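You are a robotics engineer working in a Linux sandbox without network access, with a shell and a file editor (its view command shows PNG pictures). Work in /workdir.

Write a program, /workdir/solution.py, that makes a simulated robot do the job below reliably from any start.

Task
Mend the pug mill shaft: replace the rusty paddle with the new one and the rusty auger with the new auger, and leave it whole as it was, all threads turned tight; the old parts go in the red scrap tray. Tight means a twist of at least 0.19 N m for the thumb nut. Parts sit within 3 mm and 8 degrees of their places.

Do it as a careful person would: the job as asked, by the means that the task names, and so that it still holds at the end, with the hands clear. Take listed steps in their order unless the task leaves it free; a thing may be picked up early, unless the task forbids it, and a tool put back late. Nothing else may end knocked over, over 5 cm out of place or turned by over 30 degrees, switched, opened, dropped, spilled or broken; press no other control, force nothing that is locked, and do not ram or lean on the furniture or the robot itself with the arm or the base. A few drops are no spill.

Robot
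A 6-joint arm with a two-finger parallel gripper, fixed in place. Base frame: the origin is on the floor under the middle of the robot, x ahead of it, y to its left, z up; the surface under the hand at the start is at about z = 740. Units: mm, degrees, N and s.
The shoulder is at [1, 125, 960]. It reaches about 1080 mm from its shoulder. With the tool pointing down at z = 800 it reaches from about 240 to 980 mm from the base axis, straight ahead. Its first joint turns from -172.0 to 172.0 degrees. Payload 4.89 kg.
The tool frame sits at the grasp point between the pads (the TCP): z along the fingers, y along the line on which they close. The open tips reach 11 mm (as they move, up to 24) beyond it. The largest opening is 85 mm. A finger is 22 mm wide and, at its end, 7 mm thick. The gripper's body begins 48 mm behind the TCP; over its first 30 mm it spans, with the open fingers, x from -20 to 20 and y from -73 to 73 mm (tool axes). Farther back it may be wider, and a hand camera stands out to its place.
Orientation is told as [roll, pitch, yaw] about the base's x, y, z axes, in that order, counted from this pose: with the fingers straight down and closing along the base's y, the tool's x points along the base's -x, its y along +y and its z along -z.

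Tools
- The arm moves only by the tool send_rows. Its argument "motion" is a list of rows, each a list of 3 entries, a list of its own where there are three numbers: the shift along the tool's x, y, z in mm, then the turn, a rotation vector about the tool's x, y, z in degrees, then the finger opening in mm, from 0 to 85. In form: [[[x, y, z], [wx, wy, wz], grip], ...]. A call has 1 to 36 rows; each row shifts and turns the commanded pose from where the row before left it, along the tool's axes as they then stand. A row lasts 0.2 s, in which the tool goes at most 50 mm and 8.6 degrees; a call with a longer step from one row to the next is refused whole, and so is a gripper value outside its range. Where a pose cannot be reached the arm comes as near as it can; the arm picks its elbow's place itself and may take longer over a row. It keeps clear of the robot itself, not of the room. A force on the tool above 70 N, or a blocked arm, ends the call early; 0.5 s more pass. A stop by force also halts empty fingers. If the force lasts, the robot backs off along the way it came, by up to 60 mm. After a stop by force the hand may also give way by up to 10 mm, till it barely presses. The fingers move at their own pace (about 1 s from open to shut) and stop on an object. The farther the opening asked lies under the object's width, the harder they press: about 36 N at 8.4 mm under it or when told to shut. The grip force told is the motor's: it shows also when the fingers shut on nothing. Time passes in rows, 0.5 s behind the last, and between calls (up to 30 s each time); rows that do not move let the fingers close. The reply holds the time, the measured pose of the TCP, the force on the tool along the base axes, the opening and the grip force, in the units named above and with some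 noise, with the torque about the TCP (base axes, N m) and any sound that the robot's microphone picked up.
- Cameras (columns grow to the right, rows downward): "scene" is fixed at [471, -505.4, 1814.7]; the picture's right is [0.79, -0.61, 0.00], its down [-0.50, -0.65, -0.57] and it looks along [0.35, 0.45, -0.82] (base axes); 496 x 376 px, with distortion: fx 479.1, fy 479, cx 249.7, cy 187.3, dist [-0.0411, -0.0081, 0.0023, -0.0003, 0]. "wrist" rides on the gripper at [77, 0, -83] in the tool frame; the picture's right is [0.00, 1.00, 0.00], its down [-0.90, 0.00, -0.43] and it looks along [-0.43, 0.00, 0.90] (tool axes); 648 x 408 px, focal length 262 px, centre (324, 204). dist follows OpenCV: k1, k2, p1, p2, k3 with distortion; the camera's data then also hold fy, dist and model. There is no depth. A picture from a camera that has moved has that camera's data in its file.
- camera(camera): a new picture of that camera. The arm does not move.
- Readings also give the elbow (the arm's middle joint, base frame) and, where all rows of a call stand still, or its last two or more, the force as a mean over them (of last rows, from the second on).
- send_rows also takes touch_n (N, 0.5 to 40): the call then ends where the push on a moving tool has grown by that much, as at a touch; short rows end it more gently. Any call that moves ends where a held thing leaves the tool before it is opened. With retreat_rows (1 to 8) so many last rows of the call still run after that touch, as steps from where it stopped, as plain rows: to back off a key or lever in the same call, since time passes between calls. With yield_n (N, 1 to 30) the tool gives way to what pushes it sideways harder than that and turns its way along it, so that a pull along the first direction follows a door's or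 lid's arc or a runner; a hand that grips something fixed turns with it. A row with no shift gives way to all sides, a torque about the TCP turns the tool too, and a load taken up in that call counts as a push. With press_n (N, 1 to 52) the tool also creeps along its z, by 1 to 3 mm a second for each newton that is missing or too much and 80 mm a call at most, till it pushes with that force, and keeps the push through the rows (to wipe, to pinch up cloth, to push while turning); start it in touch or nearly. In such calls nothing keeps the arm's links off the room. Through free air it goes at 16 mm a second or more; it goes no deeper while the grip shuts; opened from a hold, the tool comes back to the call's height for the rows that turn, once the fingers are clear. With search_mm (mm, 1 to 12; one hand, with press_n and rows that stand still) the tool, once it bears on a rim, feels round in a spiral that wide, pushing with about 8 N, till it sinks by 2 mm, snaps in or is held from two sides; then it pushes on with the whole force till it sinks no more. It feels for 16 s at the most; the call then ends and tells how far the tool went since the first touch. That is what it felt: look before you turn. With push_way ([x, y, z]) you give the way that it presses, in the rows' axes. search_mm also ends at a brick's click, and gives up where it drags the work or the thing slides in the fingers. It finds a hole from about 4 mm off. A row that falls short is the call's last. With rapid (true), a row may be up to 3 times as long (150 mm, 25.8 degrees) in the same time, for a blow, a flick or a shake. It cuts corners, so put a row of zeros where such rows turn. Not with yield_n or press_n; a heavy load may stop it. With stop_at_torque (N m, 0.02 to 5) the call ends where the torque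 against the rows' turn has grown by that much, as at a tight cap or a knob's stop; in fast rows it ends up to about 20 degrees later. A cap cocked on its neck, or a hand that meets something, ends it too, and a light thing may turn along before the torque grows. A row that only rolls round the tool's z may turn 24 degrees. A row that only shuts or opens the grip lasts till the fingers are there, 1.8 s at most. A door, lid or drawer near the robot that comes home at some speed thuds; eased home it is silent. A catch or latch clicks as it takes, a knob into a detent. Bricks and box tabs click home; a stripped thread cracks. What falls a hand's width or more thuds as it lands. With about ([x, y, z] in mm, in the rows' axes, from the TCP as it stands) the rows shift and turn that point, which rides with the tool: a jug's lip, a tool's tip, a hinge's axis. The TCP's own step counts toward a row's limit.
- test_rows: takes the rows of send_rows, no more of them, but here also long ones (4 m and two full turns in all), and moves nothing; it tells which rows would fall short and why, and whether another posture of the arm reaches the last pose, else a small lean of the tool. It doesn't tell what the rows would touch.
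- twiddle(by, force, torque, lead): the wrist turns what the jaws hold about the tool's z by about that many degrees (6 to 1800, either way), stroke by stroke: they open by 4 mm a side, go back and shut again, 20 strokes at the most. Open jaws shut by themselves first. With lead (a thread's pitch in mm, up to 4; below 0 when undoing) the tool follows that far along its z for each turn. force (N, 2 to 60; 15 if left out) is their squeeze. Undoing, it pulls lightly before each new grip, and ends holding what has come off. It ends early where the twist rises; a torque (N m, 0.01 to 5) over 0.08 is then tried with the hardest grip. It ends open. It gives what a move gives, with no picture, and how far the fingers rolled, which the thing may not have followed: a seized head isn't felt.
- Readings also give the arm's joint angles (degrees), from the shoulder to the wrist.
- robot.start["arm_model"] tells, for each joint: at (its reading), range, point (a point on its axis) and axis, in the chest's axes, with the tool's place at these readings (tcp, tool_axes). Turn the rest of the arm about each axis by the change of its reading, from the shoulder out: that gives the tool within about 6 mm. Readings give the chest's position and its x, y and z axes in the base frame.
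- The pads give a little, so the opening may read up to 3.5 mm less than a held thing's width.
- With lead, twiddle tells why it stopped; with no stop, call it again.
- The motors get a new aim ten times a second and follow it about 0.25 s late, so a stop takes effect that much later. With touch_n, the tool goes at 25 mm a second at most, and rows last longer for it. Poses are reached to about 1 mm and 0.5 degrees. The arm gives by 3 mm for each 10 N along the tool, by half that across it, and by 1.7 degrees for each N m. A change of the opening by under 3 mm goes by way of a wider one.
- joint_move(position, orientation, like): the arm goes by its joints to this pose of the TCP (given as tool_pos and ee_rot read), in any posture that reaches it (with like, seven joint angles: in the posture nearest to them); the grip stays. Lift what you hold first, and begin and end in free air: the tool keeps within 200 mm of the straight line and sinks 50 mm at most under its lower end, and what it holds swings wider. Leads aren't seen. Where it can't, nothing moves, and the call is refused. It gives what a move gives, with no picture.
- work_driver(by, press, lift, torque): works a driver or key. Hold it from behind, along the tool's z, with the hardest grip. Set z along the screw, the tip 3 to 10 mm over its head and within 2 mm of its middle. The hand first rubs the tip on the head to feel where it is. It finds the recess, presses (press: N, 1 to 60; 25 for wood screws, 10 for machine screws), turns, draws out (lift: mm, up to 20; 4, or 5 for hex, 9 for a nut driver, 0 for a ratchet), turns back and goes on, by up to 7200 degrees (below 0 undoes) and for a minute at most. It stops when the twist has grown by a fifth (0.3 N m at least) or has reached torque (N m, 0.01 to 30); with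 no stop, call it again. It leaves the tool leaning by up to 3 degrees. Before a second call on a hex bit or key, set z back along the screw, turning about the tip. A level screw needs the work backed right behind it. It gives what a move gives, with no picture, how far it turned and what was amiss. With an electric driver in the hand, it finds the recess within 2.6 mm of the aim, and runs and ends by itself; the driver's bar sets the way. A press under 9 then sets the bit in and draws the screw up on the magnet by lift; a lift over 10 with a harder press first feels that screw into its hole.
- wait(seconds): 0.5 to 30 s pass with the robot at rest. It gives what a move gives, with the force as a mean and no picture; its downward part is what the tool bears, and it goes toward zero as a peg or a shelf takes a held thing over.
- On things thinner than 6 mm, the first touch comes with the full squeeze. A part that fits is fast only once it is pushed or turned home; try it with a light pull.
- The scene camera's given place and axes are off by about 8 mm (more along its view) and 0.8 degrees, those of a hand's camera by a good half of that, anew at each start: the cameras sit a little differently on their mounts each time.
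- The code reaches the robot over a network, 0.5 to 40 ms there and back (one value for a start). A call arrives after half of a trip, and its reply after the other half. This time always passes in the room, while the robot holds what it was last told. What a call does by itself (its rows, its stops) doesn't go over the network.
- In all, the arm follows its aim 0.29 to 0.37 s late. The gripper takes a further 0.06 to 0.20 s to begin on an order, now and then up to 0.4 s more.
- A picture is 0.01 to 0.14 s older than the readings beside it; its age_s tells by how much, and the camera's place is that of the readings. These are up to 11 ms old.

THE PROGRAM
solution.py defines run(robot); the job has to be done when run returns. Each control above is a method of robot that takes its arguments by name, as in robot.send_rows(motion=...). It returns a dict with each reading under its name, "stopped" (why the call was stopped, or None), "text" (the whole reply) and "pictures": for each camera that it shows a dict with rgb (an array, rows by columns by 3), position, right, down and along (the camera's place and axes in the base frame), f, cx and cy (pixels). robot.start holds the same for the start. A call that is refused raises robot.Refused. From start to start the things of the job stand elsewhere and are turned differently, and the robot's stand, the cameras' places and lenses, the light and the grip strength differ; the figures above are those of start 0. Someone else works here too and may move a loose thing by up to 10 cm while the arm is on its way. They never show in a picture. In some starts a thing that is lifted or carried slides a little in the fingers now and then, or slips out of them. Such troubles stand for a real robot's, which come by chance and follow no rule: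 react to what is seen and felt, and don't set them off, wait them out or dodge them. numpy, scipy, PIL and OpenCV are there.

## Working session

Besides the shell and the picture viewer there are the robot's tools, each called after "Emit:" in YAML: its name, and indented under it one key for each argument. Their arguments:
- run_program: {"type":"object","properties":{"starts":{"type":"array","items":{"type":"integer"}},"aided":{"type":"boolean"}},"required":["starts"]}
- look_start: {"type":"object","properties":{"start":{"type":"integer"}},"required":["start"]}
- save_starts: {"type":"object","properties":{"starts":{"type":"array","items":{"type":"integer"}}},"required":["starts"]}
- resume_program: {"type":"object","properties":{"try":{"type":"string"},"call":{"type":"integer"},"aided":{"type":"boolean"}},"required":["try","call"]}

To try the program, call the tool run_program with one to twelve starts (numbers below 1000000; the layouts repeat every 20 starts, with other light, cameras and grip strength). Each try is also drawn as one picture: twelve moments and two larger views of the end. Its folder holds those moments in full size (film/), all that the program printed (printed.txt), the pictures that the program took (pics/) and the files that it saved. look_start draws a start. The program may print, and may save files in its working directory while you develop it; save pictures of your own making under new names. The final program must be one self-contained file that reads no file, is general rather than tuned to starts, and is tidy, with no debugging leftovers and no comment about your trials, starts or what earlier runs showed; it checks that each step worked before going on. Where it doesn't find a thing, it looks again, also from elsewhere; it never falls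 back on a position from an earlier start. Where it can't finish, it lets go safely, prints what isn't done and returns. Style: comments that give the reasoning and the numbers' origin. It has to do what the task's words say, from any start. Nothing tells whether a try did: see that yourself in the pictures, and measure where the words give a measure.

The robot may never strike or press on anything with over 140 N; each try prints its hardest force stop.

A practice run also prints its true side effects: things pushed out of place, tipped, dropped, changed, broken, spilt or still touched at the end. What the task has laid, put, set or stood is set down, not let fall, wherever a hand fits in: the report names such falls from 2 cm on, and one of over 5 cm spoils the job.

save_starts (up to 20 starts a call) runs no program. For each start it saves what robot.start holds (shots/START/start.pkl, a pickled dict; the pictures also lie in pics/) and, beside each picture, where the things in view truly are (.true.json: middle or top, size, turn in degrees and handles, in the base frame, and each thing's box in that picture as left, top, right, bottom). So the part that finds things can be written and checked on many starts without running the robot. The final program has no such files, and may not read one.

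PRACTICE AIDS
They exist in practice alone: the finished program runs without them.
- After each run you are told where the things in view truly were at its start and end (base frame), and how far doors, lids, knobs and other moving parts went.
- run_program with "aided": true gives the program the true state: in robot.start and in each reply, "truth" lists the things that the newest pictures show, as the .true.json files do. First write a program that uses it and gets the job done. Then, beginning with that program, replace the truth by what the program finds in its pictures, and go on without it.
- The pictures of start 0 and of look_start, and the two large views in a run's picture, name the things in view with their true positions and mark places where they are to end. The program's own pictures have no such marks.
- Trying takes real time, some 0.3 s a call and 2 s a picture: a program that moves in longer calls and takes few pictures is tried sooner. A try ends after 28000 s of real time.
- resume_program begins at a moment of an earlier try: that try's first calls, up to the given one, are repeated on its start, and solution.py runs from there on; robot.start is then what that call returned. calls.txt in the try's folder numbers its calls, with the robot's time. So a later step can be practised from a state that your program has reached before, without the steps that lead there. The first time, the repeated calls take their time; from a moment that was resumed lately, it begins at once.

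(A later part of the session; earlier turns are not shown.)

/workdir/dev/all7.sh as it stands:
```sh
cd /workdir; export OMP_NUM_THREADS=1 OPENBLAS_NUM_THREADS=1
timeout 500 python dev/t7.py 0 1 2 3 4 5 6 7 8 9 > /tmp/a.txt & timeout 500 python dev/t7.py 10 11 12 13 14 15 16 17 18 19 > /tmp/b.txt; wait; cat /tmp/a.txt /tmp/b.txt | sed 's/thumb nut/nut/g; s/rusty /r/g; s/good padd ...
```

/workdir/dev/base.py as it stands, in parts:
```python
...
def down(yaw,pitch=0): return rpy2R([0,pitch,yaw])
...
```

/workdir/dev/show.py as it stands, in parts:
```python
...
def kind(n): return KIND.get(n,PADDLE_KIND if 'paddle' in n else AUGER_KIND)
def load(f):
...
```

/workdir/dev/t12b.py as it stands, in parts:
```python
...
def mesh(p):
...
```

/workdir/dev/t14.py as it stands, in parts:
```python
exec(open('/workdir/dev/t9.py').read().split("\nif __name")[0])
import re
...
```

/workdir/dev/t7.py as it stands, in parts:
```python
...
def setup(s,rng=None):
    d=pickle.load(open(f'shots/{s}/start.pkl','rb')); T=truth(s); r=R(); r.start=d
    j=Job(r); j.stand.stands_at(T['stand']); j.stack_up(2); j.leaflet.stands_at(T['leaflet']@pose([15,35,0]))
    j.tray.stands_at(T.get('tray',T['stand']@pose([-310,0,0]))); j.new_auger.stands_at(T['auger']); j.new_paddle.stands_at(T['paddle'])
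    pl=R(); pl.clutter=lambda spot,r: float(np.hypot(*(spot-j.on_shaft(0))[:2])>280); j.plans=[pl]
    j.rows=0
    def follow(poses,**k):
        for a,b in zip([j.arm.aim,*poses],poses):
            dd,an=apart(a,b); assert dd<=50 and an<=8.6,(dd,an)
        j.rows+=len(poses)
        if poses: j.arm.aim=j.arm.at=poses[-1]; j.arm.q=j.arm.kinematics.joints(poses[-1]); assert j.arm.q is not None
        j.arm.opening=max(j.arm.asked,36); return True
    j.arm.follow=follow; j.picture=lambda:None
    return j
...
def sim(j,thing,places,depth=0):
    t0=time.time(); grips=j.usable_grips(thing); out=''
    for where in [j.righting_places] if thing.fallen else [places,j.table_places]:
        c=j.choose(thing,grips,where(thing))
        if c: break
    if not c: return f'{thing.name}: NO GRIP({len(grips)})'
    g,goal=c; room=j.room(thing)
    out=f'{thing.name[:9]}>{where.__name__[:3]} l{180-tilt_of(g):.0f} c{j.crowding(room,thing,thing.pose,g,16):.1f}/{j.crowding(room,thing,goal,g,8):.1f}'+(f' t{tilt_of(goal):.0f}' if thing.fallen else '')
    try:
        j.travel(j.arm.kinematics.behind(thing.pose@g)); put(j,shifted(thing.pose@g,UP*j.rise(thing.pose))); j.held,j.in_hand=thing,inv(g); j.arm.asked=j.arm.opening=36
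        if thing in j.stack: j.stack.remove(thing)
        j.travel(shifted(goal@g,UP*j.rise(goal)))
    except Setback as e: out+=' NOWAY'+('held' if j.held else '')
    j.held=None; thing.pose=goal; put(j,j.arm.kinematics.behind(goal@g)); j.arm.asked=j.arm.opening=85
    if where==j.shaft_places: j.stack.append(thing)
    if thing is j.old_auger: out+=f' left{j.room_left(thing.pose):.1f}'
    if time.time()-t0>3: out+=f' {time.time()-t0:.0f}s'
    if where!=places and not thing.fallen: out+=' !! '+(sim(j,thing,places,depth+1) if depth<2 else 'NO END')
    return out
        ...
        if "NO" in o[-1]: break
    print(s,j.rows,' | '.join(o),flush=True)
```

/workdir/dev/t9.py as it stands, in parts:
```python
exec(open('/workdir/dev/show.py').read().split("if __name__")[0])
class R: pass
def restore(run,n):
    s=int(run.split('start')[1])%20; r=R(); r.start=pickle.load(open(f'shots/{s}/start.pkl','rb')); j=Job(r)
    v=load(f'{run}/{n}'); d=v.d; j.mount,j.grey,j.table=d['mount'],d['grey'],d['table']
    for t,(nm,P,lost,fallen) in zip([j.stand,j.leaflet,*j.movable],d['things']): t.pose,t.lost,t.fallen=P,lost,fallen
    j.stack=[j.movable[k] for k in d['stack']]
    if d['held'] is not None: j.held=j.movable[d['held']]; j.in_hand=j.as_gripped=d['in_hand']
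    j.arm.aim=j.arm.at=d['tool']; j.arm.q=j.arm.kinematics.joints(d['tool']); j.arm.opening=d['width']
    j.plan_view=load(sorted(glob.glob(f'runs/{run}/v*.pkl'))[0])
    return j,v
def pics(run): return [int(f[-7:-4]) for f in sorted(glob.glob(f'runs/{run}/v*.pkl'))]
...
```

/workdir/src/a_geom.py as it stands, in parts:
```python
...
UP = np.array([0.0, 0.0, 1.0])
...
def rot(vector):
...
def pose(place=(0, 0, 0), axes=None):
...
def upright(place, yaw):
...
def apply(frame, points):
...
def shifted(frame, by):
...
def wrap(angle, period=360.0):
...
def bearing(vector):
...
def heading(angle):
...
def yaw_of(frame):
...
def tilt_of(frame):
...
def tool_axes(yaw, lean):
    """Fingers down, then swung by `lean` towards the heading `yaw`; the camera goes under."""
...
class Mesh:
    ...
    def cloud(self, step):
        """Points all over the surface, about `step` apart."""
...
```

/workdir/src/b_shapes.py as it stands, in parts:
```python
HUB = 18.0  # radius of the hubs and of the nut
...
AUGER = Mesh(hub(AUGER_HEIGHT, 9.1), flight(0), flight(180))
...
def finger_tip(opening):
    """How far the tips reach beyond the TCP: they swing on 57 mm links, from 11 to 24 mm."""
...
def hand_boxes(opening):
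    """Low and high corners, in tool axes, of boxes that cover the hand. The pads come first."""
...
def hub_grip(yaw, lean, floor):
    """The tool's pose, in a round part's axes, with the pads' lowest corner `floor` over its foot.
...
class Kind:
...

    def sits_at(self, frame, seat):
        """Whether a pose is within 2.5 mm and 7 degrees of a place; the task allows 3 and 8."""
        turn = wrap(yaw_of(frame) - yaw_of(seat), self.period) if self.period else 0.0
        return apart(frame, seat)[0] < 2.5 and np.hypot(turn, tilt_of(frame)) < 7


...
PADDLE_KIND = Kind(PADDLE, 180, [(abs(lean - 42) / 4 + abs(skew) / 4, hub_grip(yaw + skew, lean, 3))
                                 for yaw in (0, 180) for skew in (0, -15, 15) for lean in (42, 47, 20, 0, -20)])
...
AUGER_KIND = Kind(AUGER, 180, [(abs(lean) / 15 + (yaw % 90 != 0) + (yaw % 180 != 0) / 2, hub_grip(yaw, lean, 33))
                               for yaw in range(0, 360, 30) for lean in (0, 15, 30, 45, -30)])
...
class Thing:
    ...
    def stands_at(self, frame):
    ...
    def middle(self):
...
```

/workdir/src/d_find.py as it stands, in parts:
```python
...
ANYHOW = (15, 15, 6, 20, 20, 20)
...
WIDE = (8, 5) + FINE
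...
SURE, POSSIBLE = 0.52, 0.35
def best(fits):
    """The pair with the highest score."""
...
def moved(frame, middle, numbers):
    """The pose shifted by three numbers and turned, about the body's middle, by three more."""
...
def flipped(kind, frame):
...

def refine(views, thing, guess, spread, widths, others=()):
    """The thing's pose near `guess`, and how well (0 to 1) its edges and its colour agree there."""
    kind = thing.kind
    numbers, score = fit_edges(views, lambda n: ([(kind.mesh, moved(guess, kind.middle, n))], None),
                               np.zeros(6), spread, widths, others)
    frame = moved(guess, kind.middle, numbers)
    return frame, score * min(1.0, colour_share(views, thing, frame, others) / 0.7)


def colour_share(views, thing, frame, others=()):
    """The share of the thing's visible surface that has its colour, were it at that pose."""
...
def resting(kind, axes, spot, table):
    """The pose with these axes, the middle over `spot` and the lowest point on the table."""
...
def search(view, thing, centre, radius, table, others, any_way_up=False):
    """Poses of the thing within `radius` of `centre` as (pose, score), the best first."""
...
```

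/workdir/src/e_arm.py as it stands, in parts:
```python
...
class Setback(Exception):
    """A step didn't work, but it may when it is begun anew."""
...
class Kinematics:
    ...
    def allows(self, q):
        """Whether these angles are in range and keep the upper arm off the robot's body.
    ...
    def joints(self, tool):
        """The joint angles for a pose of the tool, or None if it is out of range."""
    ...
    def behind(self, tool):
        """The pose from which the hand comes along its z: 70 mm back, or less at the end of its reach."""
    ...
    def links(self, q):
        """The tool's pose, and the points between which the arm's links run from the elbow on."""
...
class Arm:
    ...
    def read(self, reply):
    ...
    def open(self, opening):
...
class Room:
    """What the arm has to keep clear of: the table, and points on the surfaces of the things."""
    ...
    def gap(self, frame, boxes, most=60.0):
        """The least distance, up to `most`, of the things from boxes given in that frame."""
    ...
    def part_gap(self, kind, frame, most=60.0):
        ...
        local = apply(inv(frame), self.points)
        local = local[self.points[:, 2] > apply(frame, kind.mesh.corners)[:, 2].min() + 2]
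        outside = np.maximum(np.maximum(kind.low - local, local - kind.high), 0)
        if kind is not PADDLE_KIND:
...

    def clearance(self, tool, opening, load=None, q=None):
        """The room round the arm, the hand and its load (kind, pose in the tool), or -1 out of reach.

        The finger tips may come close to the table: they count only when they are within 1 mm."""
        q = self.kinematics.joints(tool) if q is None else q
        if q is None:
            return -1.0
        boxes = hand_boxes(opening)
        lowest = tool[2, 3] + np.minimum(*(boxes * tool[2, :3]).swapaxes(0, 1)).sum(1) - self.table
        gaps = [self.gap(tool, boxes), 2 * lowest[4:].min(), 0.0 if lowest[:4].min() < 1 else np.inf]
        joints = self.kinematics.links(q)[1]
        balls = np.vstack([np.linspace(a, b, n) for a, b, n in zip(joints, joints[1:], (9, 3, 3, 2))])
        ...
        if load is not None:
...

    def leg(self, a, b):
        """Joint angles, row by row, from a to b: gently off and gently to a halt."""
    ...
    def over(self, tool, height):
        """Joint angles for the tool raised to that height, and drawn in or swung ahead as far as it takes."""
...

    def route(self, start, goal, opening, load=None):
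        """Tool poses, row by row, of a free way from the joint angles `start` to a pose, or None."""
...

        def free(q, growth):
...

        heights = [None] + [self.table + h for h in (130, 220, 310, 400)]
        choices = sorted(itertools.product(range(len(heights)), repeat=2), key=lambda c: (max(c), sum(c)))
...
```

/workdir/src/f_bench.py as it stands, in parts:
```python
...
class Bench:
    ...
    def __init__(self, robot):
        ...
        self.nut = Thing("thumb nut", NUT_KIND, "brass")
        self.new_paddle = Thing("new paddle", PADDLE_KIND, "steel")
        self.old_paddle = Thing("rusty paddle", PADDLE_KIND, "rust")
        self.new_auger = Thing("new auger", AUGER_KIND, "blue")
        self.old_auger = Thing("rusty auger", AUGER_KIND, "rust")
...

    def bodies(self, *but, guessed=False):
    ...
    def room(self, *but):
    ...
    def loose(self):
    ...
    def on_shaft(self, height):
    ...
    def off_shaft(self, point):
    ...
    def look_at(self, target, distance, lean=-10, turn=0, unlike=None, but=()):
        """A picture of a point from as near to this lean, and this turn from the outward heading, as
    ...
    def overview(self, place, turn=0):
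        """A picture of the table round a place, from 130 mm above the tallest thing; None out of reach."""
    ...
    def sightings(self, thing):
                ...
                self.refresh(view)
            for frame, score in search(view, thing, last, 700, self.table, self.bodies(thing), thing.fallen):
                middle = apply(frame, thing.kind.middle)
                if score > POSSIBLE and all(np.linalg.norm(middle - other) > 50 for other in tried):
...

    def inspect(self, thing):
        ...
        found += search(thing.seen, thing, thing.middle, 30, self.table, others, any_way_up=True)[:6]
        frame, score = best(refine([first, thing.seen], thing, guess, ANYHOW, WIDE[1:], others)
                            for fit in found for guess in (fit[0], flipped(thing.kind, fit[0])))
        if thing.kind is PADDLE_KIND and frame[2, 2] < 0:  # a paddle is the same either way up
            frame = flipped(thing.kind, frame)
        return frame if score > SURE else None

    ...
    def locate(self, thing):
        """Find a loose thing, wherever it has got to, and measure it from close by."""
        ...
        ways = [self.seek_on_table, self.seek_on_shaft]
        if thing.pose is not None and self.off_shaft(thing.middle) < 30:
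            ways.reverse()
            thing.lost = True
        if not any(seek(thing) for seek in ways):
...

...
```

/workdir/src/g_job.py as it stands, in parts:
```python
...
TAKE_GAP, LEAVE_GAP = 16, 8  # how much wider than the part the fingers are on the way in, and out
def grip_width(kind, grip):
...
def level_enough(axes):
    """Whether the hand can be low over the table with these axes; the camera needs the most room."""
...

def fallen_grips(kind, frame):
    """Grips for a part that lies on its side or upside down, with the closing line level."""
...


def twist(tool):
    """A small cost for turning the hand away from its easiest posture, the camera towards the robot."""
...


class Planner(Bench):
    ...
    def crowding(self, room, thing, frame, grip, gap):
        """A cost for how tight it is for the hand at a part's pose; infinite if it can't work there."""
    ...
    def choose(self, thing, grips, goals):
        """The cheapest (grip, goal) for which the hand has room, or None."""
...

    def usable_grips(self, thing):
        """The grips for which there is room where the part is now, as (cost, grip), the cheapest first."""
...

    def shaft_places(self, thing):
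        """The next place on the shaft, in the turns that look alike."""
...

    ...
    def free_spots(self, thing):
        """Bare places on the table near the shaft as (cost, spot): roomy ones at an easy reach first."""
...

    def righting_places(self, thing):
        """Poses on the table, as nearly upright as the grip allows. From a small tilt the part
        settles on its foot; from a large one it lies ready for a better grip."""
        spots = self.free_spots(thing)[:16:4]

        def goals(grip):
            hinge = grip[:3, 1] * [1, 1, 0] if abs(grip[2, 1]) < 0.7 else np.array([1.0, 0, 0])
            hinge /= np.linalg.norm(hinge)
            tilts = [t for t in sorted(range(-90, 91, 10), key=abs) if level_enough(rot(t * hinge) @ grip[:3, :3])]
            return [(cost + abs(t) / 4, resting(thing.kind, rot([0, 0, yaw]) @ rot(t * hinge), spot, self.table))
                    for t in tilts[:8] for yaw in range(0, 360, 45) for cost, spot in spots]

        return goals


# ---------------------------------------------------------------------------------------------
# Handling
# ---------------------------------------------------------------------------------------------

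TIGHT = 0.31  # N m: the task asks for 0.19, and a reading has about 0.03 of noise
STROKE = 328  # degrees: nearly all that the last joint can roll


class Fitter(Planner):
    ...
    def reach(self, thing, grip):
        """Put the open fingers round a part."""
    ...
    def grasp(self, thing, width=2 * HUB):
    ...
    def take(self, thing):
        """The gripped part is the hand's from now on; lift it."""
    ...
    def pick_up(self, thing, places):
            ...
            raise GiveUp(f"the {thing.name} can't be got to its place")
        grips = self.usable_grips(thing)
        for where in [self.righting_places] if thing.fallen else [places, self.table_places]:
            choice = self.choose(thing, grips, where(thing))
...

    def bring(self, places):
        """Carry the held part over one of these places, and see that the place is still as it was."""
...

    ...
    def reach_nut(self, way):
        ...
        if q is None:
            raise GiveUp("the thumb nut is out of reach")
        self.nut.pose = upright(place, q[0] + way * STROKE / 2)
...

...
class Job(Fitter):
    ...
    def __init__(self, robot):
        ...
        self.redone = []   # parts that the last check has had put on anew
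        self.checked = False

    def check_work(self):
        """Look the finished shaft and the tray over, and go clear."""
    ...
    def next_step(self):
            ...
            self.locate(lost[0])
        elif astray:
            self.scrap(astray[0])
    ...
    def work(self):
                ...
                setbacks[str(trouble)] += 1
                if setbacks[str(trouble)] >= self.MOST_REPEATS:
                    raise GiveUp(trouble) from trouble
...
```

```bash
cd /workdir; python - <<'E'
p='dev/t9.py'; s=open(p).read()
s=s.replace("    j.plan_view=load(sorted(glob.glob(f'runs/{run}/v*.pkl'))[0])","    pl=R(); pl.clutter=lambda spot,r: float(np.hypot(*(spot-j.on_shaft(0))[:2])>280); j.plans=[pl]")
s=s[:s.index("\nif __name__")]+"\nif __name__=='__main__': pass\n"
open(p,'w').write(s)
E
cat > /tmp/d.py <<'E'
exec(open('/workdir/dev/t9.py').read().split("\nif __name")[0])
for run,nm in (('014_start26','new_auger'),('014_start31','new_auger'),('014_start33','old_auger'),('014_start29','new_auger'),('014_start34','old_paddle')):
    j,v=restore(run,pics(run)[-1]); th=getattr(j,nm); P=th.pose; room=j.room(th); K=room.kinematics
    print(run)
    for c,g in (fallen_grips(th.kind,P) if th.fallen else th.kind.grips):
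        t=P@g; 
        if th.fallen or K.joints(t) is not None: print('  h',round(apply(g,[0,0,finger_tip(36)-8])[2]),'from axis',round(180-tilt_of(g)),'lean',round(180-tilt_of(t)),'cam',round(t[2,0],1),[round(float(room.clearance(x,52)),1) for x in (t,K.behind(t),shifted(t,UP*45))],end=';')
    print()
# settle landscape
V=AUGER.triangles; vol=np.linalg.det(V); com=(V.sum(1)/4*vol[:,None]).sum(0)/vol.sum(); print(com)
for t in range(0,181,10): print(t,[round(float(-((AUGER.corners-com)@(rot([0,0,a])@rot([0,t,0])@UP)).min())) for a in range(0,180,15)])
E
python /tmp/d.py
```

```text
014_start26
  h 48 from axis 80 lean 42 cam -0.7 [-56.5, -33.6, -52.3];  h 44 from axis 75 lean 47 cam -0.7 [-56.8, -37.1, -58.3];  h 48 from axis 75 lean 47 cam -0.7 [-55.5, -38.4, -61.7];  h 44 from axis 55 lean 67 cam 0.9 [-52.8, -1.0, -50.2];  h 48 from axis 55 lean 67 cam 0.9 [-56.0, -1.0, -51.4];  h 44 from axis 60 lean 62 cam 0.9 [-53.1, -57.2, -56.3];  h 48 from axis 60 lean 62 cam 0.9 [-54.5, -56.4, -54.2];  h 44 from axis 65 lean 57 cam 0.8 [-55.2, -54.4, -55.0];  h 48 from axis 65 lean 57 cam 0.8 [-53.3, -55.6, -53.4];  h 44 from axis 70 lean 52 cam 0.8 [-57.3, -44.8, -53.3];  h 48 from axis 70 lean 52 cam 0.8 [-60.0, -45.6, -51.3];  h 44 from axis 75 lean 47 cam 0.7 [-56.8, -37.1, -58.3];  h 48 from axis 75 lean 47 cam 0.7 [-55.5, -38.4, -61.7];  h 48 from axis 80 lean 42 cam 0.7 [-56.5, -33.6, -52.3];
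014_start31
  h 48 from axis 80 lean 44 cam -0.7 [-1.0, -1.0, -1.0];  h 44 from axis 55 lean 69 cam 0.9 [-1.0, -1.0, -1.0];  h 48 from axis 55 lean 69 cam 0.9 [-1.0, -1.0, -1.0];  h 44 from axis 60 lean 64 cam 0.9 [-1.0, -1.0, -1.0];  h 48 from axis 60 lean 64 cam 0.9 [-1.0, -1.0, -1.0];  h 44 from axis 65 lean 59 cam 0.9 [-1.0, -1.0, -1.0];  h 48 from axis 65 lean 59 cam 0.9 [-1.0, -1.0, -1.0];  h 44 from axis 70 lean 54 cam 0.8 [-1.0, -1.0, -1.0];  h 48 from axis 70 lean 54 cam 0.8 [-1.0, -1.0, -1.0];  h 44 from axis 75 lean 49 cam 0.8 [-1.0, -1.0, -1.0];  h 48 from axis 75 lean 49 cam 0.8 [-1.0, -1.0, -1.0];  h 48 from axis 80 lean 44 cam 0.7 [-1.0, -1.0, -1.0];
014_start33
  h 48 from axis 100 lean 25 cam -0.4 [0.0, 7.0, 6.4];  h 48 from axis 95 lean 30 cam -0.5 [0.1, 13.0, 6.4];  h 44 from axis 90 lean 35 cam -0.6 [1.2, -1.0, 6.4];  h 48 from axis 90 lean 35 cam -0.6 [0.0, -1.0, 6.5];  h 44 from axis 85 lean 40 cam -0.6 [1.2, -1.0, -1.0];  h 48 from axis 85 lean 40 cam -0.6 [0.0, -1.0, -1.0];  h 44 from axis 80 lean 45 cam -0.7 [-1.0, -1.0, -1.0];  h 48 from axis 80 lean 45 cam -0.7 [-1.0, -1.0, -1.0];  h 44 from axis 55 lean 70 cam 0.9 [-1.0, -1.0, -1.0];  h 48 from axis 55 lean 70 cam 0.9 [-1.0, -1.0, -1.0];  h 44 from axis 60 lean 65 cam 0.9 [-1.0, -1.0, -1.0];  h 48 from axis 60 lean 65 cam 0.9 [-1.0, -1.0, -1.0];  h 44 from axis 65 lean 60 cam 0.9 [-1.0, -1.0, -1.0];  h 48 from axis 65 lean 60 cam 0.9 [-1.0, -1.0, -1.0];  h 44 from axis 70 lean 55 cam 0.8 [-1.0, -1.0, -1.0];  h 48 from axis 70 lean 55 cam 0.8 [-1.0, -1.0, -1.0];  h 44 from axis 75 lean 50 cam 0.8 [-1.0, -1.0, -1.0];  h 48 from axis 75 lean 50 cam 0.8 [-1.0, -1.0, -1.0];  h 44 from axis 80 lean 45 cam 0.7 [-1.0, -1.0, -1.0];  h 48 from axis 80 lean 45 cam 0.7 [-1.0, -1.0, -1.0];  h 44 from axis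 85 lean 40 cam 0.6 [1.2, -1.0, -1.0];  h 48 from axis 85 lean 40 cam 0.6 [0.0, -1.0, -1.0];  h 44 from axis 90 lean 35 cam 0.6 [1.2, -1.0, 6.4];  h 48 from axis 90 lean 35 cam 0.6 [0.0, -1.0, 6.5];  h 48 from axis 95 lean 30 cam 0.5 [0.1, 13.0, 6.4];  h 48 from axis 100 lean 25 cam 0.4 [0.0, 7.0, 6.4];
014_start29
  h 10 from axis 180 lean 0 cam 0.0 [-1.0, -1.0, -1.0];  h 10 from axis 180 lean 0 cam -0.0 [-1.0, -1.0, -1.0];
014_start34
  h 17 from axis 47 lean 47 cam -0.7 [-51.6, -43.9, -53.9];
[-0.   -0.   23.76]
0 [24, 24, 24, 24, 24, 24, 24, 24, 24, 24, 24, 24]
10 [28, 28, 27, 27, 27, 27, 27, 27, 27, 27, 27, 28]
20 [35, 34, 33, 31, 29, 28, 28, 28, 28, 30, 33, 34]
30 [40, 40, 38, 36, 34, 33, 31, 30, 30, 34, 37, 40]
40 [45, 44, 42, 41, 39, 38, 36, 35, 33, 36, 41, 44]
50 [48, 47, 46, 45, 43, 42, 41, 39, 38, 38, 43, 47]
60 [50, 49, 48, 47, 46, 45, 44, 43, 42, 41, 45, 49]
70 [50, 50, 49, 48, 47, 47, 46, 45, 45, 44, 44, 49]
80 [49, 48, 48, 48, 47, 47, 47, 46, 46, 46, 45, 47]
90 [46, 46, 46, 46, 46, 46, 46, 46, 46, 46, 46, 46]
100 [46, 45, 43, 43, 43, 44, 44, 45, 45, 45, 46, 46]
110 [45, 44, 40, 39, 40, 41, 41, 42, 43, 43, 44, 45]
120 [43, 42, 38, 34, 35, 36, 37, 38, 39, 40, 41, 42]
130 [40, 38, 35, 33, 33, 33, 33, 33, 35, 36, 37, 38]
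140 [35, 35, 35, 35, 35, 35, 35, 35, 35, 35, 35, 35]
150 [35, 35, 35, 35, 35, 35, 35, 35, 35, 35, 35, 35]
160 [35, 35, 35, 35, 35, 35, 35, 35, 35, 35, 35, 35]
170 [33, 33, 33, 33, 33, 33, 33, 33, 33, 33, 33, 33]
180 [30, 30, 30, 30, 30, 30, 30, 30, 30, 30, 30, 30]
```

```bash
cd /workdir; python - <<'E'
def sub(p,a,b,n=1):
    s=open(p).read(); assert s.count(a)>=1,(p,a); open(p,'w').write(s.replace(a,b) if n==0 else s.replace(a,b,n))
# identity
sub('src/d_find.py','''    frame = moved(guess, kind.middle, numbers)
    return frame, score *''','''    frame = moved(guess, kind.middle, numbers)
    twins = [apply(other, kind.middle) for mesh, other in others if mesh is kind.mesh]
    if any(np.linalg.norm(apply(frame, kind.middle) - twin) < HUB for twin in twins):
        return frame, 0.0  # that is another part of the same shape
    return frame, score *''')
sub('src/d_find.py','''def refine(views''','''def levelled(kind, frame, table):
    """A measured pose without its errors: a tilt of under 4 degrees, and what is sunk in the table."""
    turn = np.degrees(np.cross(frame[:3, 2], UP)) * np.sign(frame[2, 2])
    if np.linalg.norm(turn) < 4:
        frame = moved(frame, kind.middle, np.r_[0, 0, 0, turn])
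    return shifted(frame, UP * max(0, table - kind.lowest(frame)))


def refine(views''')
sub('src/b_shapes.py','''    def sits_at(self''','''    def lowest(self, frame):
        return apply(frame, self.mesh.corners)[:, 2].min()

    def sits_at(self''')
sub('src/e_arm.py','apply(frame, kind.mesh.corners)[:, 2].min()','kind.lowest(frame)',0)
sub('src/f_bench.py','''        frame, score = best(refine([first, thing.seen], thing, guess, ANYHOW, WIDE[1:], others)
                            for fit in found for guess in (fit[0], flipped(thing.kind, fit[0])))
        if thing.kind is PADDLE_KIND and frame[2, 2] < 0:  # a paddle is the same either way up
            frame = flipped(thing.kind, frame)
        return frame if score > SURE else None''','''        fits = [refine([first, thing.seen], thing, guess, ANYHOW, WIDE[1:], others)
                for frame, _ in found for guess in (frame, flipped(thing.kind, frame))]

        def merit(fit):
            # Nothing sinks into the table. And upside down, the nut shows all the edges of an upright
            # one besides its collar, so it wins a tie.
            sunk = max(0, self.table - 1 - thing.kind.lowest(fit[0]))
            return fit[1] - 0.04 * sunk + 0.08 * (thing is self.nut and tilt_of(fit[0]) > 160)

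        frame, score = max(fits, key=merit)
        if thing.kind is PADDLE_KIND and frame[2, 2] < 0:  # a paddle is the same either way up
            frame = flipped(thing.kind, frame)
        return levelled(thing.kind, frame, self.table) if score > SURE else None''')
sub('src/f_bench.py','''            for frame, score in search(view, thing, last, 700, self.table, self.bodies(thing), thing.fallen):
                middle''','''            for frame, score in search(view, thing, last, 700, self.table, self.bodies(thing), thing.fallen):
                middle''')
sub('src/f_bench.py','''        if thing.pose is not None and self.off_shaft(thing.middle) < 30:
            ways.reverse()
            thing.lost = True''','''        # A slip is told a little late, when the hand has gone on by some 50 mm.
        if thing.pose is not None and self.off_shaft(thing.middle) < (70 if thing.lost else 30):
            ways.reverse()
            thing.lost = True''')
# router
s=open('src/e_arm.py').read()
a=s.index("        heights = [None] +"); 
s=s[:a]+'''        def length(stops):
            # The higher the way, the more it counts: a part that slips out should not fall far.
            places = np.array([self.kinematics.links(q)[0][:3, 3] for q in stops])
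            heights = (places[1:, 2] + places[:-1, 2]) / 2 - self.table
            return (np.linalg.norm(np.diff(places, axis=0), axis=1) + 30) @ (heights + 50)

        ways = sorted(([start, *first, *last, end] for first in self.exits(here, goal)
                       for last in self.exits(goal, here)), key=length)
        for growth, stops in itertools.product((0.12, 0.015), ways):
            rows = [q for a, b in zip(stops, stops[1:]) if np.abs(a - b).max() > 0.3 for q in self.leg(a, b)]
            if all(free(q, growth) for q in rows[::4] + rows):
                return [self.kinematics.links(q)[0] for q in rows]
        return None
'''
s=s.replace('''        ways = sorted(([start, *first, *last, end] for first in self.exits(here, goal)
                       for last in self.exits(goal, here)), key=length)
''','''        pairs = itertools.product(self.exits(here, goal), self.exits(goal, here))
        ways = sorted(([start, *first, *last, end] for first, last in pairs), key=length)
''')
s=s.replace('''    def route(self''','''    def exits(self, tool, other):
        """Ways to leave a pose for another, each a list of stops: at once, nearly level, or upwards."""
        towards = bearing(other[:3, 3] - tool[:3, 3])
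        stops = [self.kinematics.joints(shifted(tool, 150 * heading(towards + veer) + 25 * UP))
                 for veer in (0, -40, 40)]
        stops += [self.over(tool, self.table + height) for height in (130, 220, 310, 400)]
        return [[]] + [[q] for q in stops if q is not None]

    def route(self''')
s=s.replace('''        lowest = tool[2, 3] + np.minimum(*(boxes * tool[2, :3]).swapaxes(0, 1)).sum(1) - self.table
        gaps = [self.gap(tool, boxes), 2 * lowest[4:].min(), 0.0 if lowest[:4].min() < 1 else np.inf]
''','''        gaps = [self.gap(tool, boxes), self.table_gap(tool, boxes)]
''')
s=s.replace('''        """The room round the arm, the hand and its load (kind, pose in the tool), or -1 out of reach.

        The finger tips may come close to the table: they count only when they are within 1 mm."""
''','''        """The room round the arm, the hand and its load (kind, pose in the tool), or -1 out of reach."""
''')
s=s.replace('''    def clearance(self''','''    def table_gap(self, tool, boxes):
        """The room under the hand. The table's level is known well, so it counts twice, and the
        finger tips count only when they are within 1 mm."""
        lowest = tool[2, 3] + (boxes * tool[2, :3]).min(1).sum(1) - self.table
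        return 2 * lowest[4:].min() if lowest[:4].min() > 1 else 0.0

    def clearance(self''')
open('src/e_arm.py','w').write(s)
# grips
s=open('src/g_job.py').read()
a=s.index("def fallen_grips"); b=s.index("def twist")
s=s[:a]+'''def fits_round(kind, grip):
    """Whether the hand, open or shut, stays clear of the part's own blades or flights."""
    itself = Room(None, None, [(kind.mesh, np.eye(4))], step=3)
    return all(itself.gap(grip, hand_boxes(grip_width(kind, grip) + more), 2) > 1.5 for more in (4, TAKE_GAP))


@functools.cache
def end_grips(kind):
    """Makeshift grips on either end of the hub, from any side, each as deep as it can be."""
    grips = []
    for end, yaw, lean in itertools.product((np.eye(4), flipped(kind, np.eye(4))),
                                            range(0, 360, 15), range(-45, 46, 15)):
        ways = ((30 / depth, end @ hub_grip(yaw, lean, kind.high[2] - depth)) for depth in (13, 10, 8))
        grips += itertools.islice((way for way in ways if fits_round(kind, way[1])), 1)
    return grips


def side_grips(kind, frame):
    """Grips from the side of the hub, for a part that lies on its side or upside down."""
    if abs(frame[2, 2]) > 0.97:
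        yaws = range(0, 360, 20)
    else:  # with the closing line level
        yaws = bearing(frame[2, :2]) + np.array([0, 180])
    heights = (44, 48) if kind is AUGER_KIND else [kind.middle[2]]  # the auger: above its flights
    ways = [(tool_axes(yaw, lean), h) for yaw in yaws for lean in range(-130, 131, 5) for h in heights]
    if kind is PADDLE_KIND:  # on its side it offers only the hub's two faces
        ways += [(rot([0, 0, a]) @ rot([b, 0, 0]), heights[0]) for a in range(0, 360, 15) for b in (90, -90)]
    grips = []
    for axes, height in ways:
        width = grip_width(kind, axes)
        # The tips reach 8 mm past the hub's middle; 3 mm on a face, since one of them will end underneath.
        depth = 8 if width == 2 * HUB else 3
        grip = pose(height * UP - axes[:, 2] * (finger_tip(width) - depth), axes)
        if level_enough(frame[:3, :3] @ axes) and fits_round(kind, grip):
            grips.append((0.0, grip))
    return grips


'''+s[b:]
a=s.index("    def usable_grips"); b=s.index("    def shaft_places")
s=s[:a]+'''    def usable(self, thing, grips):
        """Those of the grips for which there is room where the part is now, with that cost added."""
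        room, result = self.room(thing), []
        for cost, grip in grips:
            cost += self.crowding(room, thing, thing.pose, grip, TAKE_GAP)
            if cost < np.inf:
                way = np.abs(room.kinematics.joints(thing.pose @ grip) - self.arm.q).max()
                result.append((cost + way / 400, grip))
        return result

    def plan_grip(self, thing, places):
        """A grip, and the places that it is for: these or, as a step towards them, some on the table."""
        kind = thing.kind
        if not thing.fallen:
            grips = self.usable(thing, kind.grips)
            for where in (places, self.table_places):
                choice = self.choose(thing, grips, where(thing))
                if choice is not None:
                    return choice[0], where
        grips = self.usable(thing, kind.grips + end_grips(kind) + side_grips(kind, thing.pose))
        choice = self.choose(thing, grips, self.righting_places(thing))
        if choice is None:
            raise Setback(f"there is no way to grip the {thing.name}")
        return choice[0], self.righting_places

'''+s[b:]
a=s.index("    def righting_places"); b=s.index("# ----",a)
s=s[:a]+'''    def righting_places(self, thing):
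        """Poses on the table, as nearly upright as the grip allows. From a small tilt the part settles
        on its foot; from a large one it may stay on its side, best with its top towards the robot."""
        room, spots = self.room(thing), self.free_spots(thing)[:16:4]

        def goals(grip):
            hinge = grip[:3, 1] * [1, 1, 0] if abs(grip[2, 1]) < 0.7 else np.array([1.0, 0, 0])
            hinge /= np.linalg.norm(hinge)
            hand = hand_boxes(grip_width(thing.kind, grip) + LEAVE_GAP)
            lies = (resting(thing.kind, rot(tilt * hinge), np.zeros(3), self.table)
                    for tilt in sorted(range(-125, 126, 5), key=abs))
            possible = (lie for lie in lies if level_enough(lie @ grip) and room.table_gap(lie @ grip, hand) > 4)
            for lie in itertools.islice(possible, 0, 7, 3):
                tilt = tilt_of(lie)
                for yaw, (cost, spot) in itertools.product(range(0, 360, 30), spots):
                    frame = upright([*spot[:2], 0], yaw) @ lie
                    away = frame[:3, 2] @ heading(bearing(spot))
                    yield cost + tilt / 4 + (2 + 2 * away if tilt > 45 else twist(frame @ grip)), frame

        return goals


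'''+s[b:]
a=s.index("        grips = self.usable_grips(thing)\n        for where"); b=s.index("    def bring")
s=s[:a]+'''        grip, places = self.plan_grip(thing, places)
        self.reach(thing, grip)
        self.grasp(thing, grip_width(thing.kind, grip))
        self.take(thing)
        return places

'''+s[b:]
open('src/g_job.py','w').write(s)
sub('src/g_job.py','''        self.checked = False

    def check_work''','''        self.doubted = []  # things to be measured anew, since a step keeps failing
        self.checked = False

    def check_work''')
sub('src/g_job.py','''        elif astray:''','''        elif self.doubted:
            thing = self.doubted.pop()
            thing.fallen = thing is not self.tray
            self.locate(thing)
        elif astray:''')
sub('src/g_job.py','''                if setbacks[str(trouble)] >= self.MOST_REPEATS:''','''                if setbacks[str(trouble)] == 3:
                    self.doubted = [thing for thing in self.loose() if not thing.lost]
                if setbacks[str(trouble)] == self.MOST_REPEATS:''')
s=open('dev/t7.py').read()
a=s.index("    t0=time.time(); grips"); b=s.index("    g,goal=c")
s=s[:a]+'''    t0=time.time()
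    try: g,where=j.plan_grip(thing,places)
    except Setback: return f'{thing.name}: NO GRIP {time.time()-t0:.0f}s'
    c=j.choose(thing,[(0,g)],where(thing))
'''+s[b:]
s=s.replace("        j.rows+=len(poses)\n","        j.rows+=len(poses)\n        if j.held: j.high.append([round(j.held.kind.lowest(p@j.in_hand)-740) for p in poses])\n").replace("    j.rows=0\n","    j.rows=0; j.high=[]\n")
s=s.replace("print(s,j.rows,","print(s,j.rows,sum(map(len,j.high)),sum(h>150 for l in j.high for h in l),")
open('dev/t7.py','w').write(s)
E
cat > dev/t15.py <<'E'
# random fallen poses: is there a plan?
exec(open('/workdir/dev/t7.py').read().split("\nif __name")[0])
rng=np.random.default_rng(int(sys.argv[1])); stat=collections.defaultdict(list)
LIES={'augerL':('new_auger',rot([0,-124.5,0])@rot([0,0,-48])),'augerD':('new_auger',rot([180,0,0])),'augerU':('new_auger',np.eye(3)),'padS':('new_paddle',rot([90,0,0])),'padU':('new_paddle',np.eye(3)),'nutD':('nut',rot([180,0,0])),'nutR':('nut',rot([90,0,0])),'nutU':('nut',np.eye(3))}
for it in range(int(sys.argv[2])):
  for nm in sys.argv[3:] or LIES:
    s=int(rng.integers(20)); j=setup(s); th=getattr(j,LIES[nm][0])
    n={'nut':5,'new_auger':4,'new_paddle':2}[LIES[nm][0]]
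    for t in j.stack[n:]: t.pose=None; t.lost=True
    j.stack=j.stack[:n]
    while True:
        r=rng.uniform(60,300); a=rng.uniform(-180,180); P=resting(th.kind,rot([0,0,rng.uniform(0,360)])@LIES[nm][1],j.on_shaft(0)+r*heading(a+bearing(j.on_shaft(0))),740)
        if cdist(apply(P,th.kind.mesh.cloud(6)),j.room(th).points).min()>5 and np.hypot(*(P[:2,3]-[0,125]))<1000: break
    th.stands_at(P); j.overview(j.on_shaft(0))
    try:
        v=j.look_at(th.middle,190+th.kind.radius,but=j.loose()); o=sim(j,th,j.shaft_places)
    except Setback as e: o='NO LOOK'
    stat[nm].append('NO' not in o)
    print(nm,s,f'off {r:.0f} dir {a:.0f} R {np.hypot(*(P[:2,3]-[0,125])):.0f} top {wrap(bearing(P[:3,2])-bearing(P[:3,3])):.0f} yaw {wrap(yaw_of(P)-bearing(P[:3,3]),180):.0f}:',o,flush=True)
print({k:f'{sum(v)}/{len(v)}' for k,v in stat.items()})
E
export OMP_NUM_THREADS=1 OPENBLAS_NUM_THREADS=1; (timeout 550 python dev/t15.py 1 8 > /tmp/a.txt 2>&1 & timeout 550 python dev/t15.py 2 8 > /tmp/b.txt 2>&1; wait); cat /tmp/a.txt /tmp/b.txt | sort | sed 's/new auger//g; s/new paddl//g; s/thumb nut//g' | grep -v "U .*>sha l[0-9]* c[0-9./]*$"
```

```text
augerD 0 off 153 dir -173 R 655 top -66 yaw 24: >rig l135 c0.0/0.1 t65 NOWAYheld
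augerD 0 off 252 dir 179 R 552 top -84 yaw 6: >rig l135 c0.0/0.2 t65
augerD 10 off 135 dir -28 R 966 top -111 yaw -21: >rig l135 c0.0/0.0 t65 NOWAYheld
augerD 10 off 177 dir 43 R 962 top 121 yaw 31: >rig l135 c1.1/0.0 t65
augerD 10 off 253 dir -111 R 814 top -4 yaw 86: >rig l135 c0.0/0.0 t65
augerD 14 off 113 dir 110 R 722 top -176 yaw -86: >rig l135 c0.0/0.0 t65
augerD 15 off 157 dir 171 R 678 top 104 yaw 14: >rig l135 c0.0/0.2 t65
augerD 15 off 204 dir -76 R 930 top -177 yaw -87: >rig l135 c0.0/0.2 t65
augerD 16 off 155 dir 159 R 563 top -75 yaw 15: >rig l135 c0.0/0.0 t65 NOWAYheld
augerD 2 off 142 dir -48 R 772 top -54 yaw 36: >rig l135 c0.0/0.0 t65
augerD 3 off 174 dir -115 R 689 top 147 yaw 57: >rig l135 c0.0/0.0 t65
augerD 5 off 195 dir -126 R 810 top 120 yaw 30: >rig l135 c0.0/0.0 t65
augerD 7 off 190 dir -26 R 906 top -36 yaw 54: >rig l135 c0.0/0.0 t65
augerD 7 off 227 dir -134 R 625 top 66 yaw -24: >rig l135 c0.0/0.0 t65
augerD 9 off 138 dir -115 R 855 top -133 yaw -43: >rig l135 c0.0/0.0 t65
augerD 9 off 170 dir 121 R 797 top -40 yaw 50: >rig l135 c0.0/0.0 t65
augerL 1 off 226 dir 8 R 907 top -131 yaw -68: >rig l85 c1.2/0.0 t15
augerL 11 off 299 dir -92 R 928 top -3 yaw 60: >rig l135 c0.0/0.0 t65
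augerL 12 off 255 dir 150 R 523 top 85 yaw -32: >rig l85 c2.1/0.0 t15
augerL 13 off 224 dir 103 R 675 top -160 yaw 83: >rig l80 c0.0/0.2 t10
augerL 15 off 205 dir -139 R 739 top 176 yaw 59: >rig l80 c0.0/0.0 t10
augerL 15 off 271 dir 151 R 597 top -123 yaw -60: >rig l80 c0.0/0.0 t10
augerL 16 off 132 dir 113 R 678 top 153 yaw 36: >rig l80 c0.0/0.0 t10 NOWAYheld
augerL 16 off 162 dir 27 R 861 top 113 yaw -4: >rig l85 c2.9/0.0 t15
augerL 18 off 174 dir -134 R 578 top -106 yaw -44: >rig l80 c0.0/0.0 t10
augerL 19 off 222 dir -107 R 647 top -43 yaw 20: >rig l80 c0.0/0.0 t10
augerL 4 off 153 dir -19 R 964 top 110 yaw -7: >rig l135 c0.0/0.0 t65 NOWAYheld
augerL 5 off 177 dir 141 R 733 top -62 yaw 1: >rig l135 c0.0/0.0 t65
augerL 7 off 236 dir -159 R 519 top -64 yaw -1: >rig l80 c0.0/0.0 t10
augerL 8 off 168 dir 126 R 861 top -56 yaw 7: >rig l135 c0.2/0.0 t65
augerL 9 off 163 dir 67 R 949 top -94 yaw -31: >rig l135 c0.0/0.0 t65
augerL 9 off 288 dir -128 R 791 top -138 yaw -75: >rig l80 c0.5/0.0 t10
augerU 0 off 122 dir -12 R 922 top -6 yaw -71: >sha l15 c0.4/0.4 NOWAYheld
nutD 0 off 277 dir -174 R 537 top 15 yaw -75: >rig l135 c0.0/0.0 t75
nutD 1 off 291 dir 52 R 863 top 177 yaw 87: >rig l150 c3.9/0.7 t85
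nutD 10 off 131 dir 97 R 818 top 127 yaw 37: >rig l135 c0.1/0.0 t75 4s
nutD 10 off 184 dir -138 R 730 top -177 yaw -87: >rig l135 c0.6/0.0 t75
nutD 10 off 209 dir -133 R 734 top 28 yaw -62: >rig l135 c2.6/0.0 t75
nutD 13 off 237 dir 170 R 469 top -30 yaw 60: >rig l135 c0.0/0.1 t75
nutD 14 off 285 dir -172 R 485 top -110 yaw -20: >rig l135 c0.0/0.2 t80
nutD 19 off 225 dir -143 R 528 top 110 yaw 20: >rig l135 c0.0/0.0 t75
nutD 19 off 287 dir 166 R 364 top 124 yaw 34: >rig l135 c0.0/0.0 t75
nutD 4 off 260 dir -116 R 769 top 151 yaw 61: >rig l135 c0.1/0.3 t75
nutD 4 off 273 dir 58 R 945 top -19 yaw 71: >rig l150 c1.6/0.9 t85
nutD 5 off 129 dir 147 R 776 top -68 yaw 22: >rig l135 c0.0/0.0 t75
nutD 6 off 136 dir 153 R 645 top 42 yaw -48: >rig l135 c0.0/0.0 t75
nutD 6 off 234 dir -142 R 632 top 56 yaw -34: >rig l135 c0.0/0.0 t75
nutD 6 off 250 dir -166 R 549 top -111 yaw -21: >rig l135 c0.0/0.0 t75
nutD 8 off 218 dir 156 R 772 top 102 yaw 12: >rig l135 c0.0/0.1 t75
nutR 1 off 241 dir -156 R 472 top -81 yaw 9: >rig l30 c0.0/0.0 t0
nutR 11 off 202 dir 130 R 774 top 119 yaw 29: >rig l45 c0.0/0.0 t0
nutR 11 off 275 dir -116 R 822 top -34 yaw 56: >rig l65 c0.0/0.0 t30
nutR 12 off 123 dir -76 R 803 top -65 yaw 25: >rig l45 c0.0/0.0 t0
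nutR 13 off 111 dir 119 R 645 top -107 yaw -17: >rig l95 c5.6/0.0 t50
nutR 16 off 113 dir 158 R 603 top 78 yaw -12: >rig l70 c3.0/0.0 t30 NOWAYheld
nutR 18 off 263 dir -135 R 557 top 178 yaw 88: >rig l70 c0.0/0.0 t30
nutR 19 off 190 dir -36 R 821 top 36 yaw -54: >rig l85 c4.3/0.3 t35
nutR 19 off 232 dir -16 R 873 top 7 yaw -83: : NO GRIP 1s
nutR 19 off 235 dir 37 R 831 top -139 yaw -49: >rig l95 c0.0/0.0 t35
nutR 4 off 195 dir -109 R 787 top -61 yaw 29: >rig l70 c1.8/0.0 t30
nutR 4 off 288 dir -125 R 731 top 114 yaw 24: >rig l45 c0.0/0.0 t0
nutR 5 off 110 dir 23 R 992 top -134 yaw -44: >rig l105 c4.0/0.4 t60
nutR 8 off 123 dir 126 R 908 top -166 yaw -76: >rig l45 c0.4/0.0 t0
nutR 8 off 180 dir -167 R 796 top -74 yaw 16: >rig l30 c0.0/0.0 t0
nutR 9 off 207 dir 150 R 697 top -44 yaw 46: >rig l65 c0.0/0.0 t30
nutU 3 off 166 dir -22 R 889 top -59 yaw -11: : NO GRIP 1s
nutU 6 off 127 dir 18 R 887 top -35 yaw -14: : NO GRIP 2s
padS 1 off 159 dir 101 R 656 top -143 yaw -53: >rig l45 c6.8/0.0 t0
padS 12 off 297 dir -92 R 854 top 129 yaw 39: >rig l45 c0.0/0.0 t0
padS 13 off 224 dir -39 R 895 top -46 yaw 44: >rig l90 c0.0/0.0 t45
padS 16 off 156 dir 8 R 850 top -27 yaw 63: >rig l90 c5.3/0.0 t55
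padS 17 off 233 dir 121 R 598 top -61 yaw 29: >rig l90 c0.0/0.0 t45
padS 18 off 225 dir 20 R 856 top -98 yaw -8: >rig l45 c2.2/0.0 t0
padS 19 off 119 dir 51 R 703 top 24 yaw -66: >rig l90 c1.2/0.0 t45
padS 19 off 151 dir -43 R 786 top 91 yaw 1: >rig l90 c0.0/0.0 t45
padS 19 off 174 dir 50 R 739 top 30 yaw -60: >rig l90 c0.0/0.0 t50
padS 3 off 163 dir -20 R 892 top 107 yaw 17: >rig l90 c2.9/0.0 t55
padS 4 off 136 dir -172 R 686 top -155 yaw -65: >rig l45 c0.0/0.0 t0
padS 5 off 97 dir 4 R 971 top 3 yaw -87: >rig l90 c10.1/0.0 t60
padS 7 off 200 dir -156 R 556 top -60 yaw 30: >rig l45 c0.0/0.0 t0
padS 8 off 203 dir 150 R 805 top -138 yaw -48: >rig l45 c0.0/0.0 t0
padS 8 off 219 dir -150 R 806 top -161 yaw -71: >rig l90 c0.0/0.0 t45
padS 8 off 295 dir 166 R 690 top -124 yaw -34: >rig l90 c0.0/0.0 t45
{'augerL': '6/8', 'augerD': '8/8', 'augerU': '7/8', 'padS': '8/8', 'padU': '8/8', 'nutD': '8/8', 'nutR': '6/8', 'nutU': '8/8'}
{'augerL': '8/8', 'augerD': '5/8', 'augerU': '8/8', 'padS': '8/8', 'padU': '8/8', 'nutD': '8/8', 'nutR': '8/8', 'nutU': '6/8'}
```

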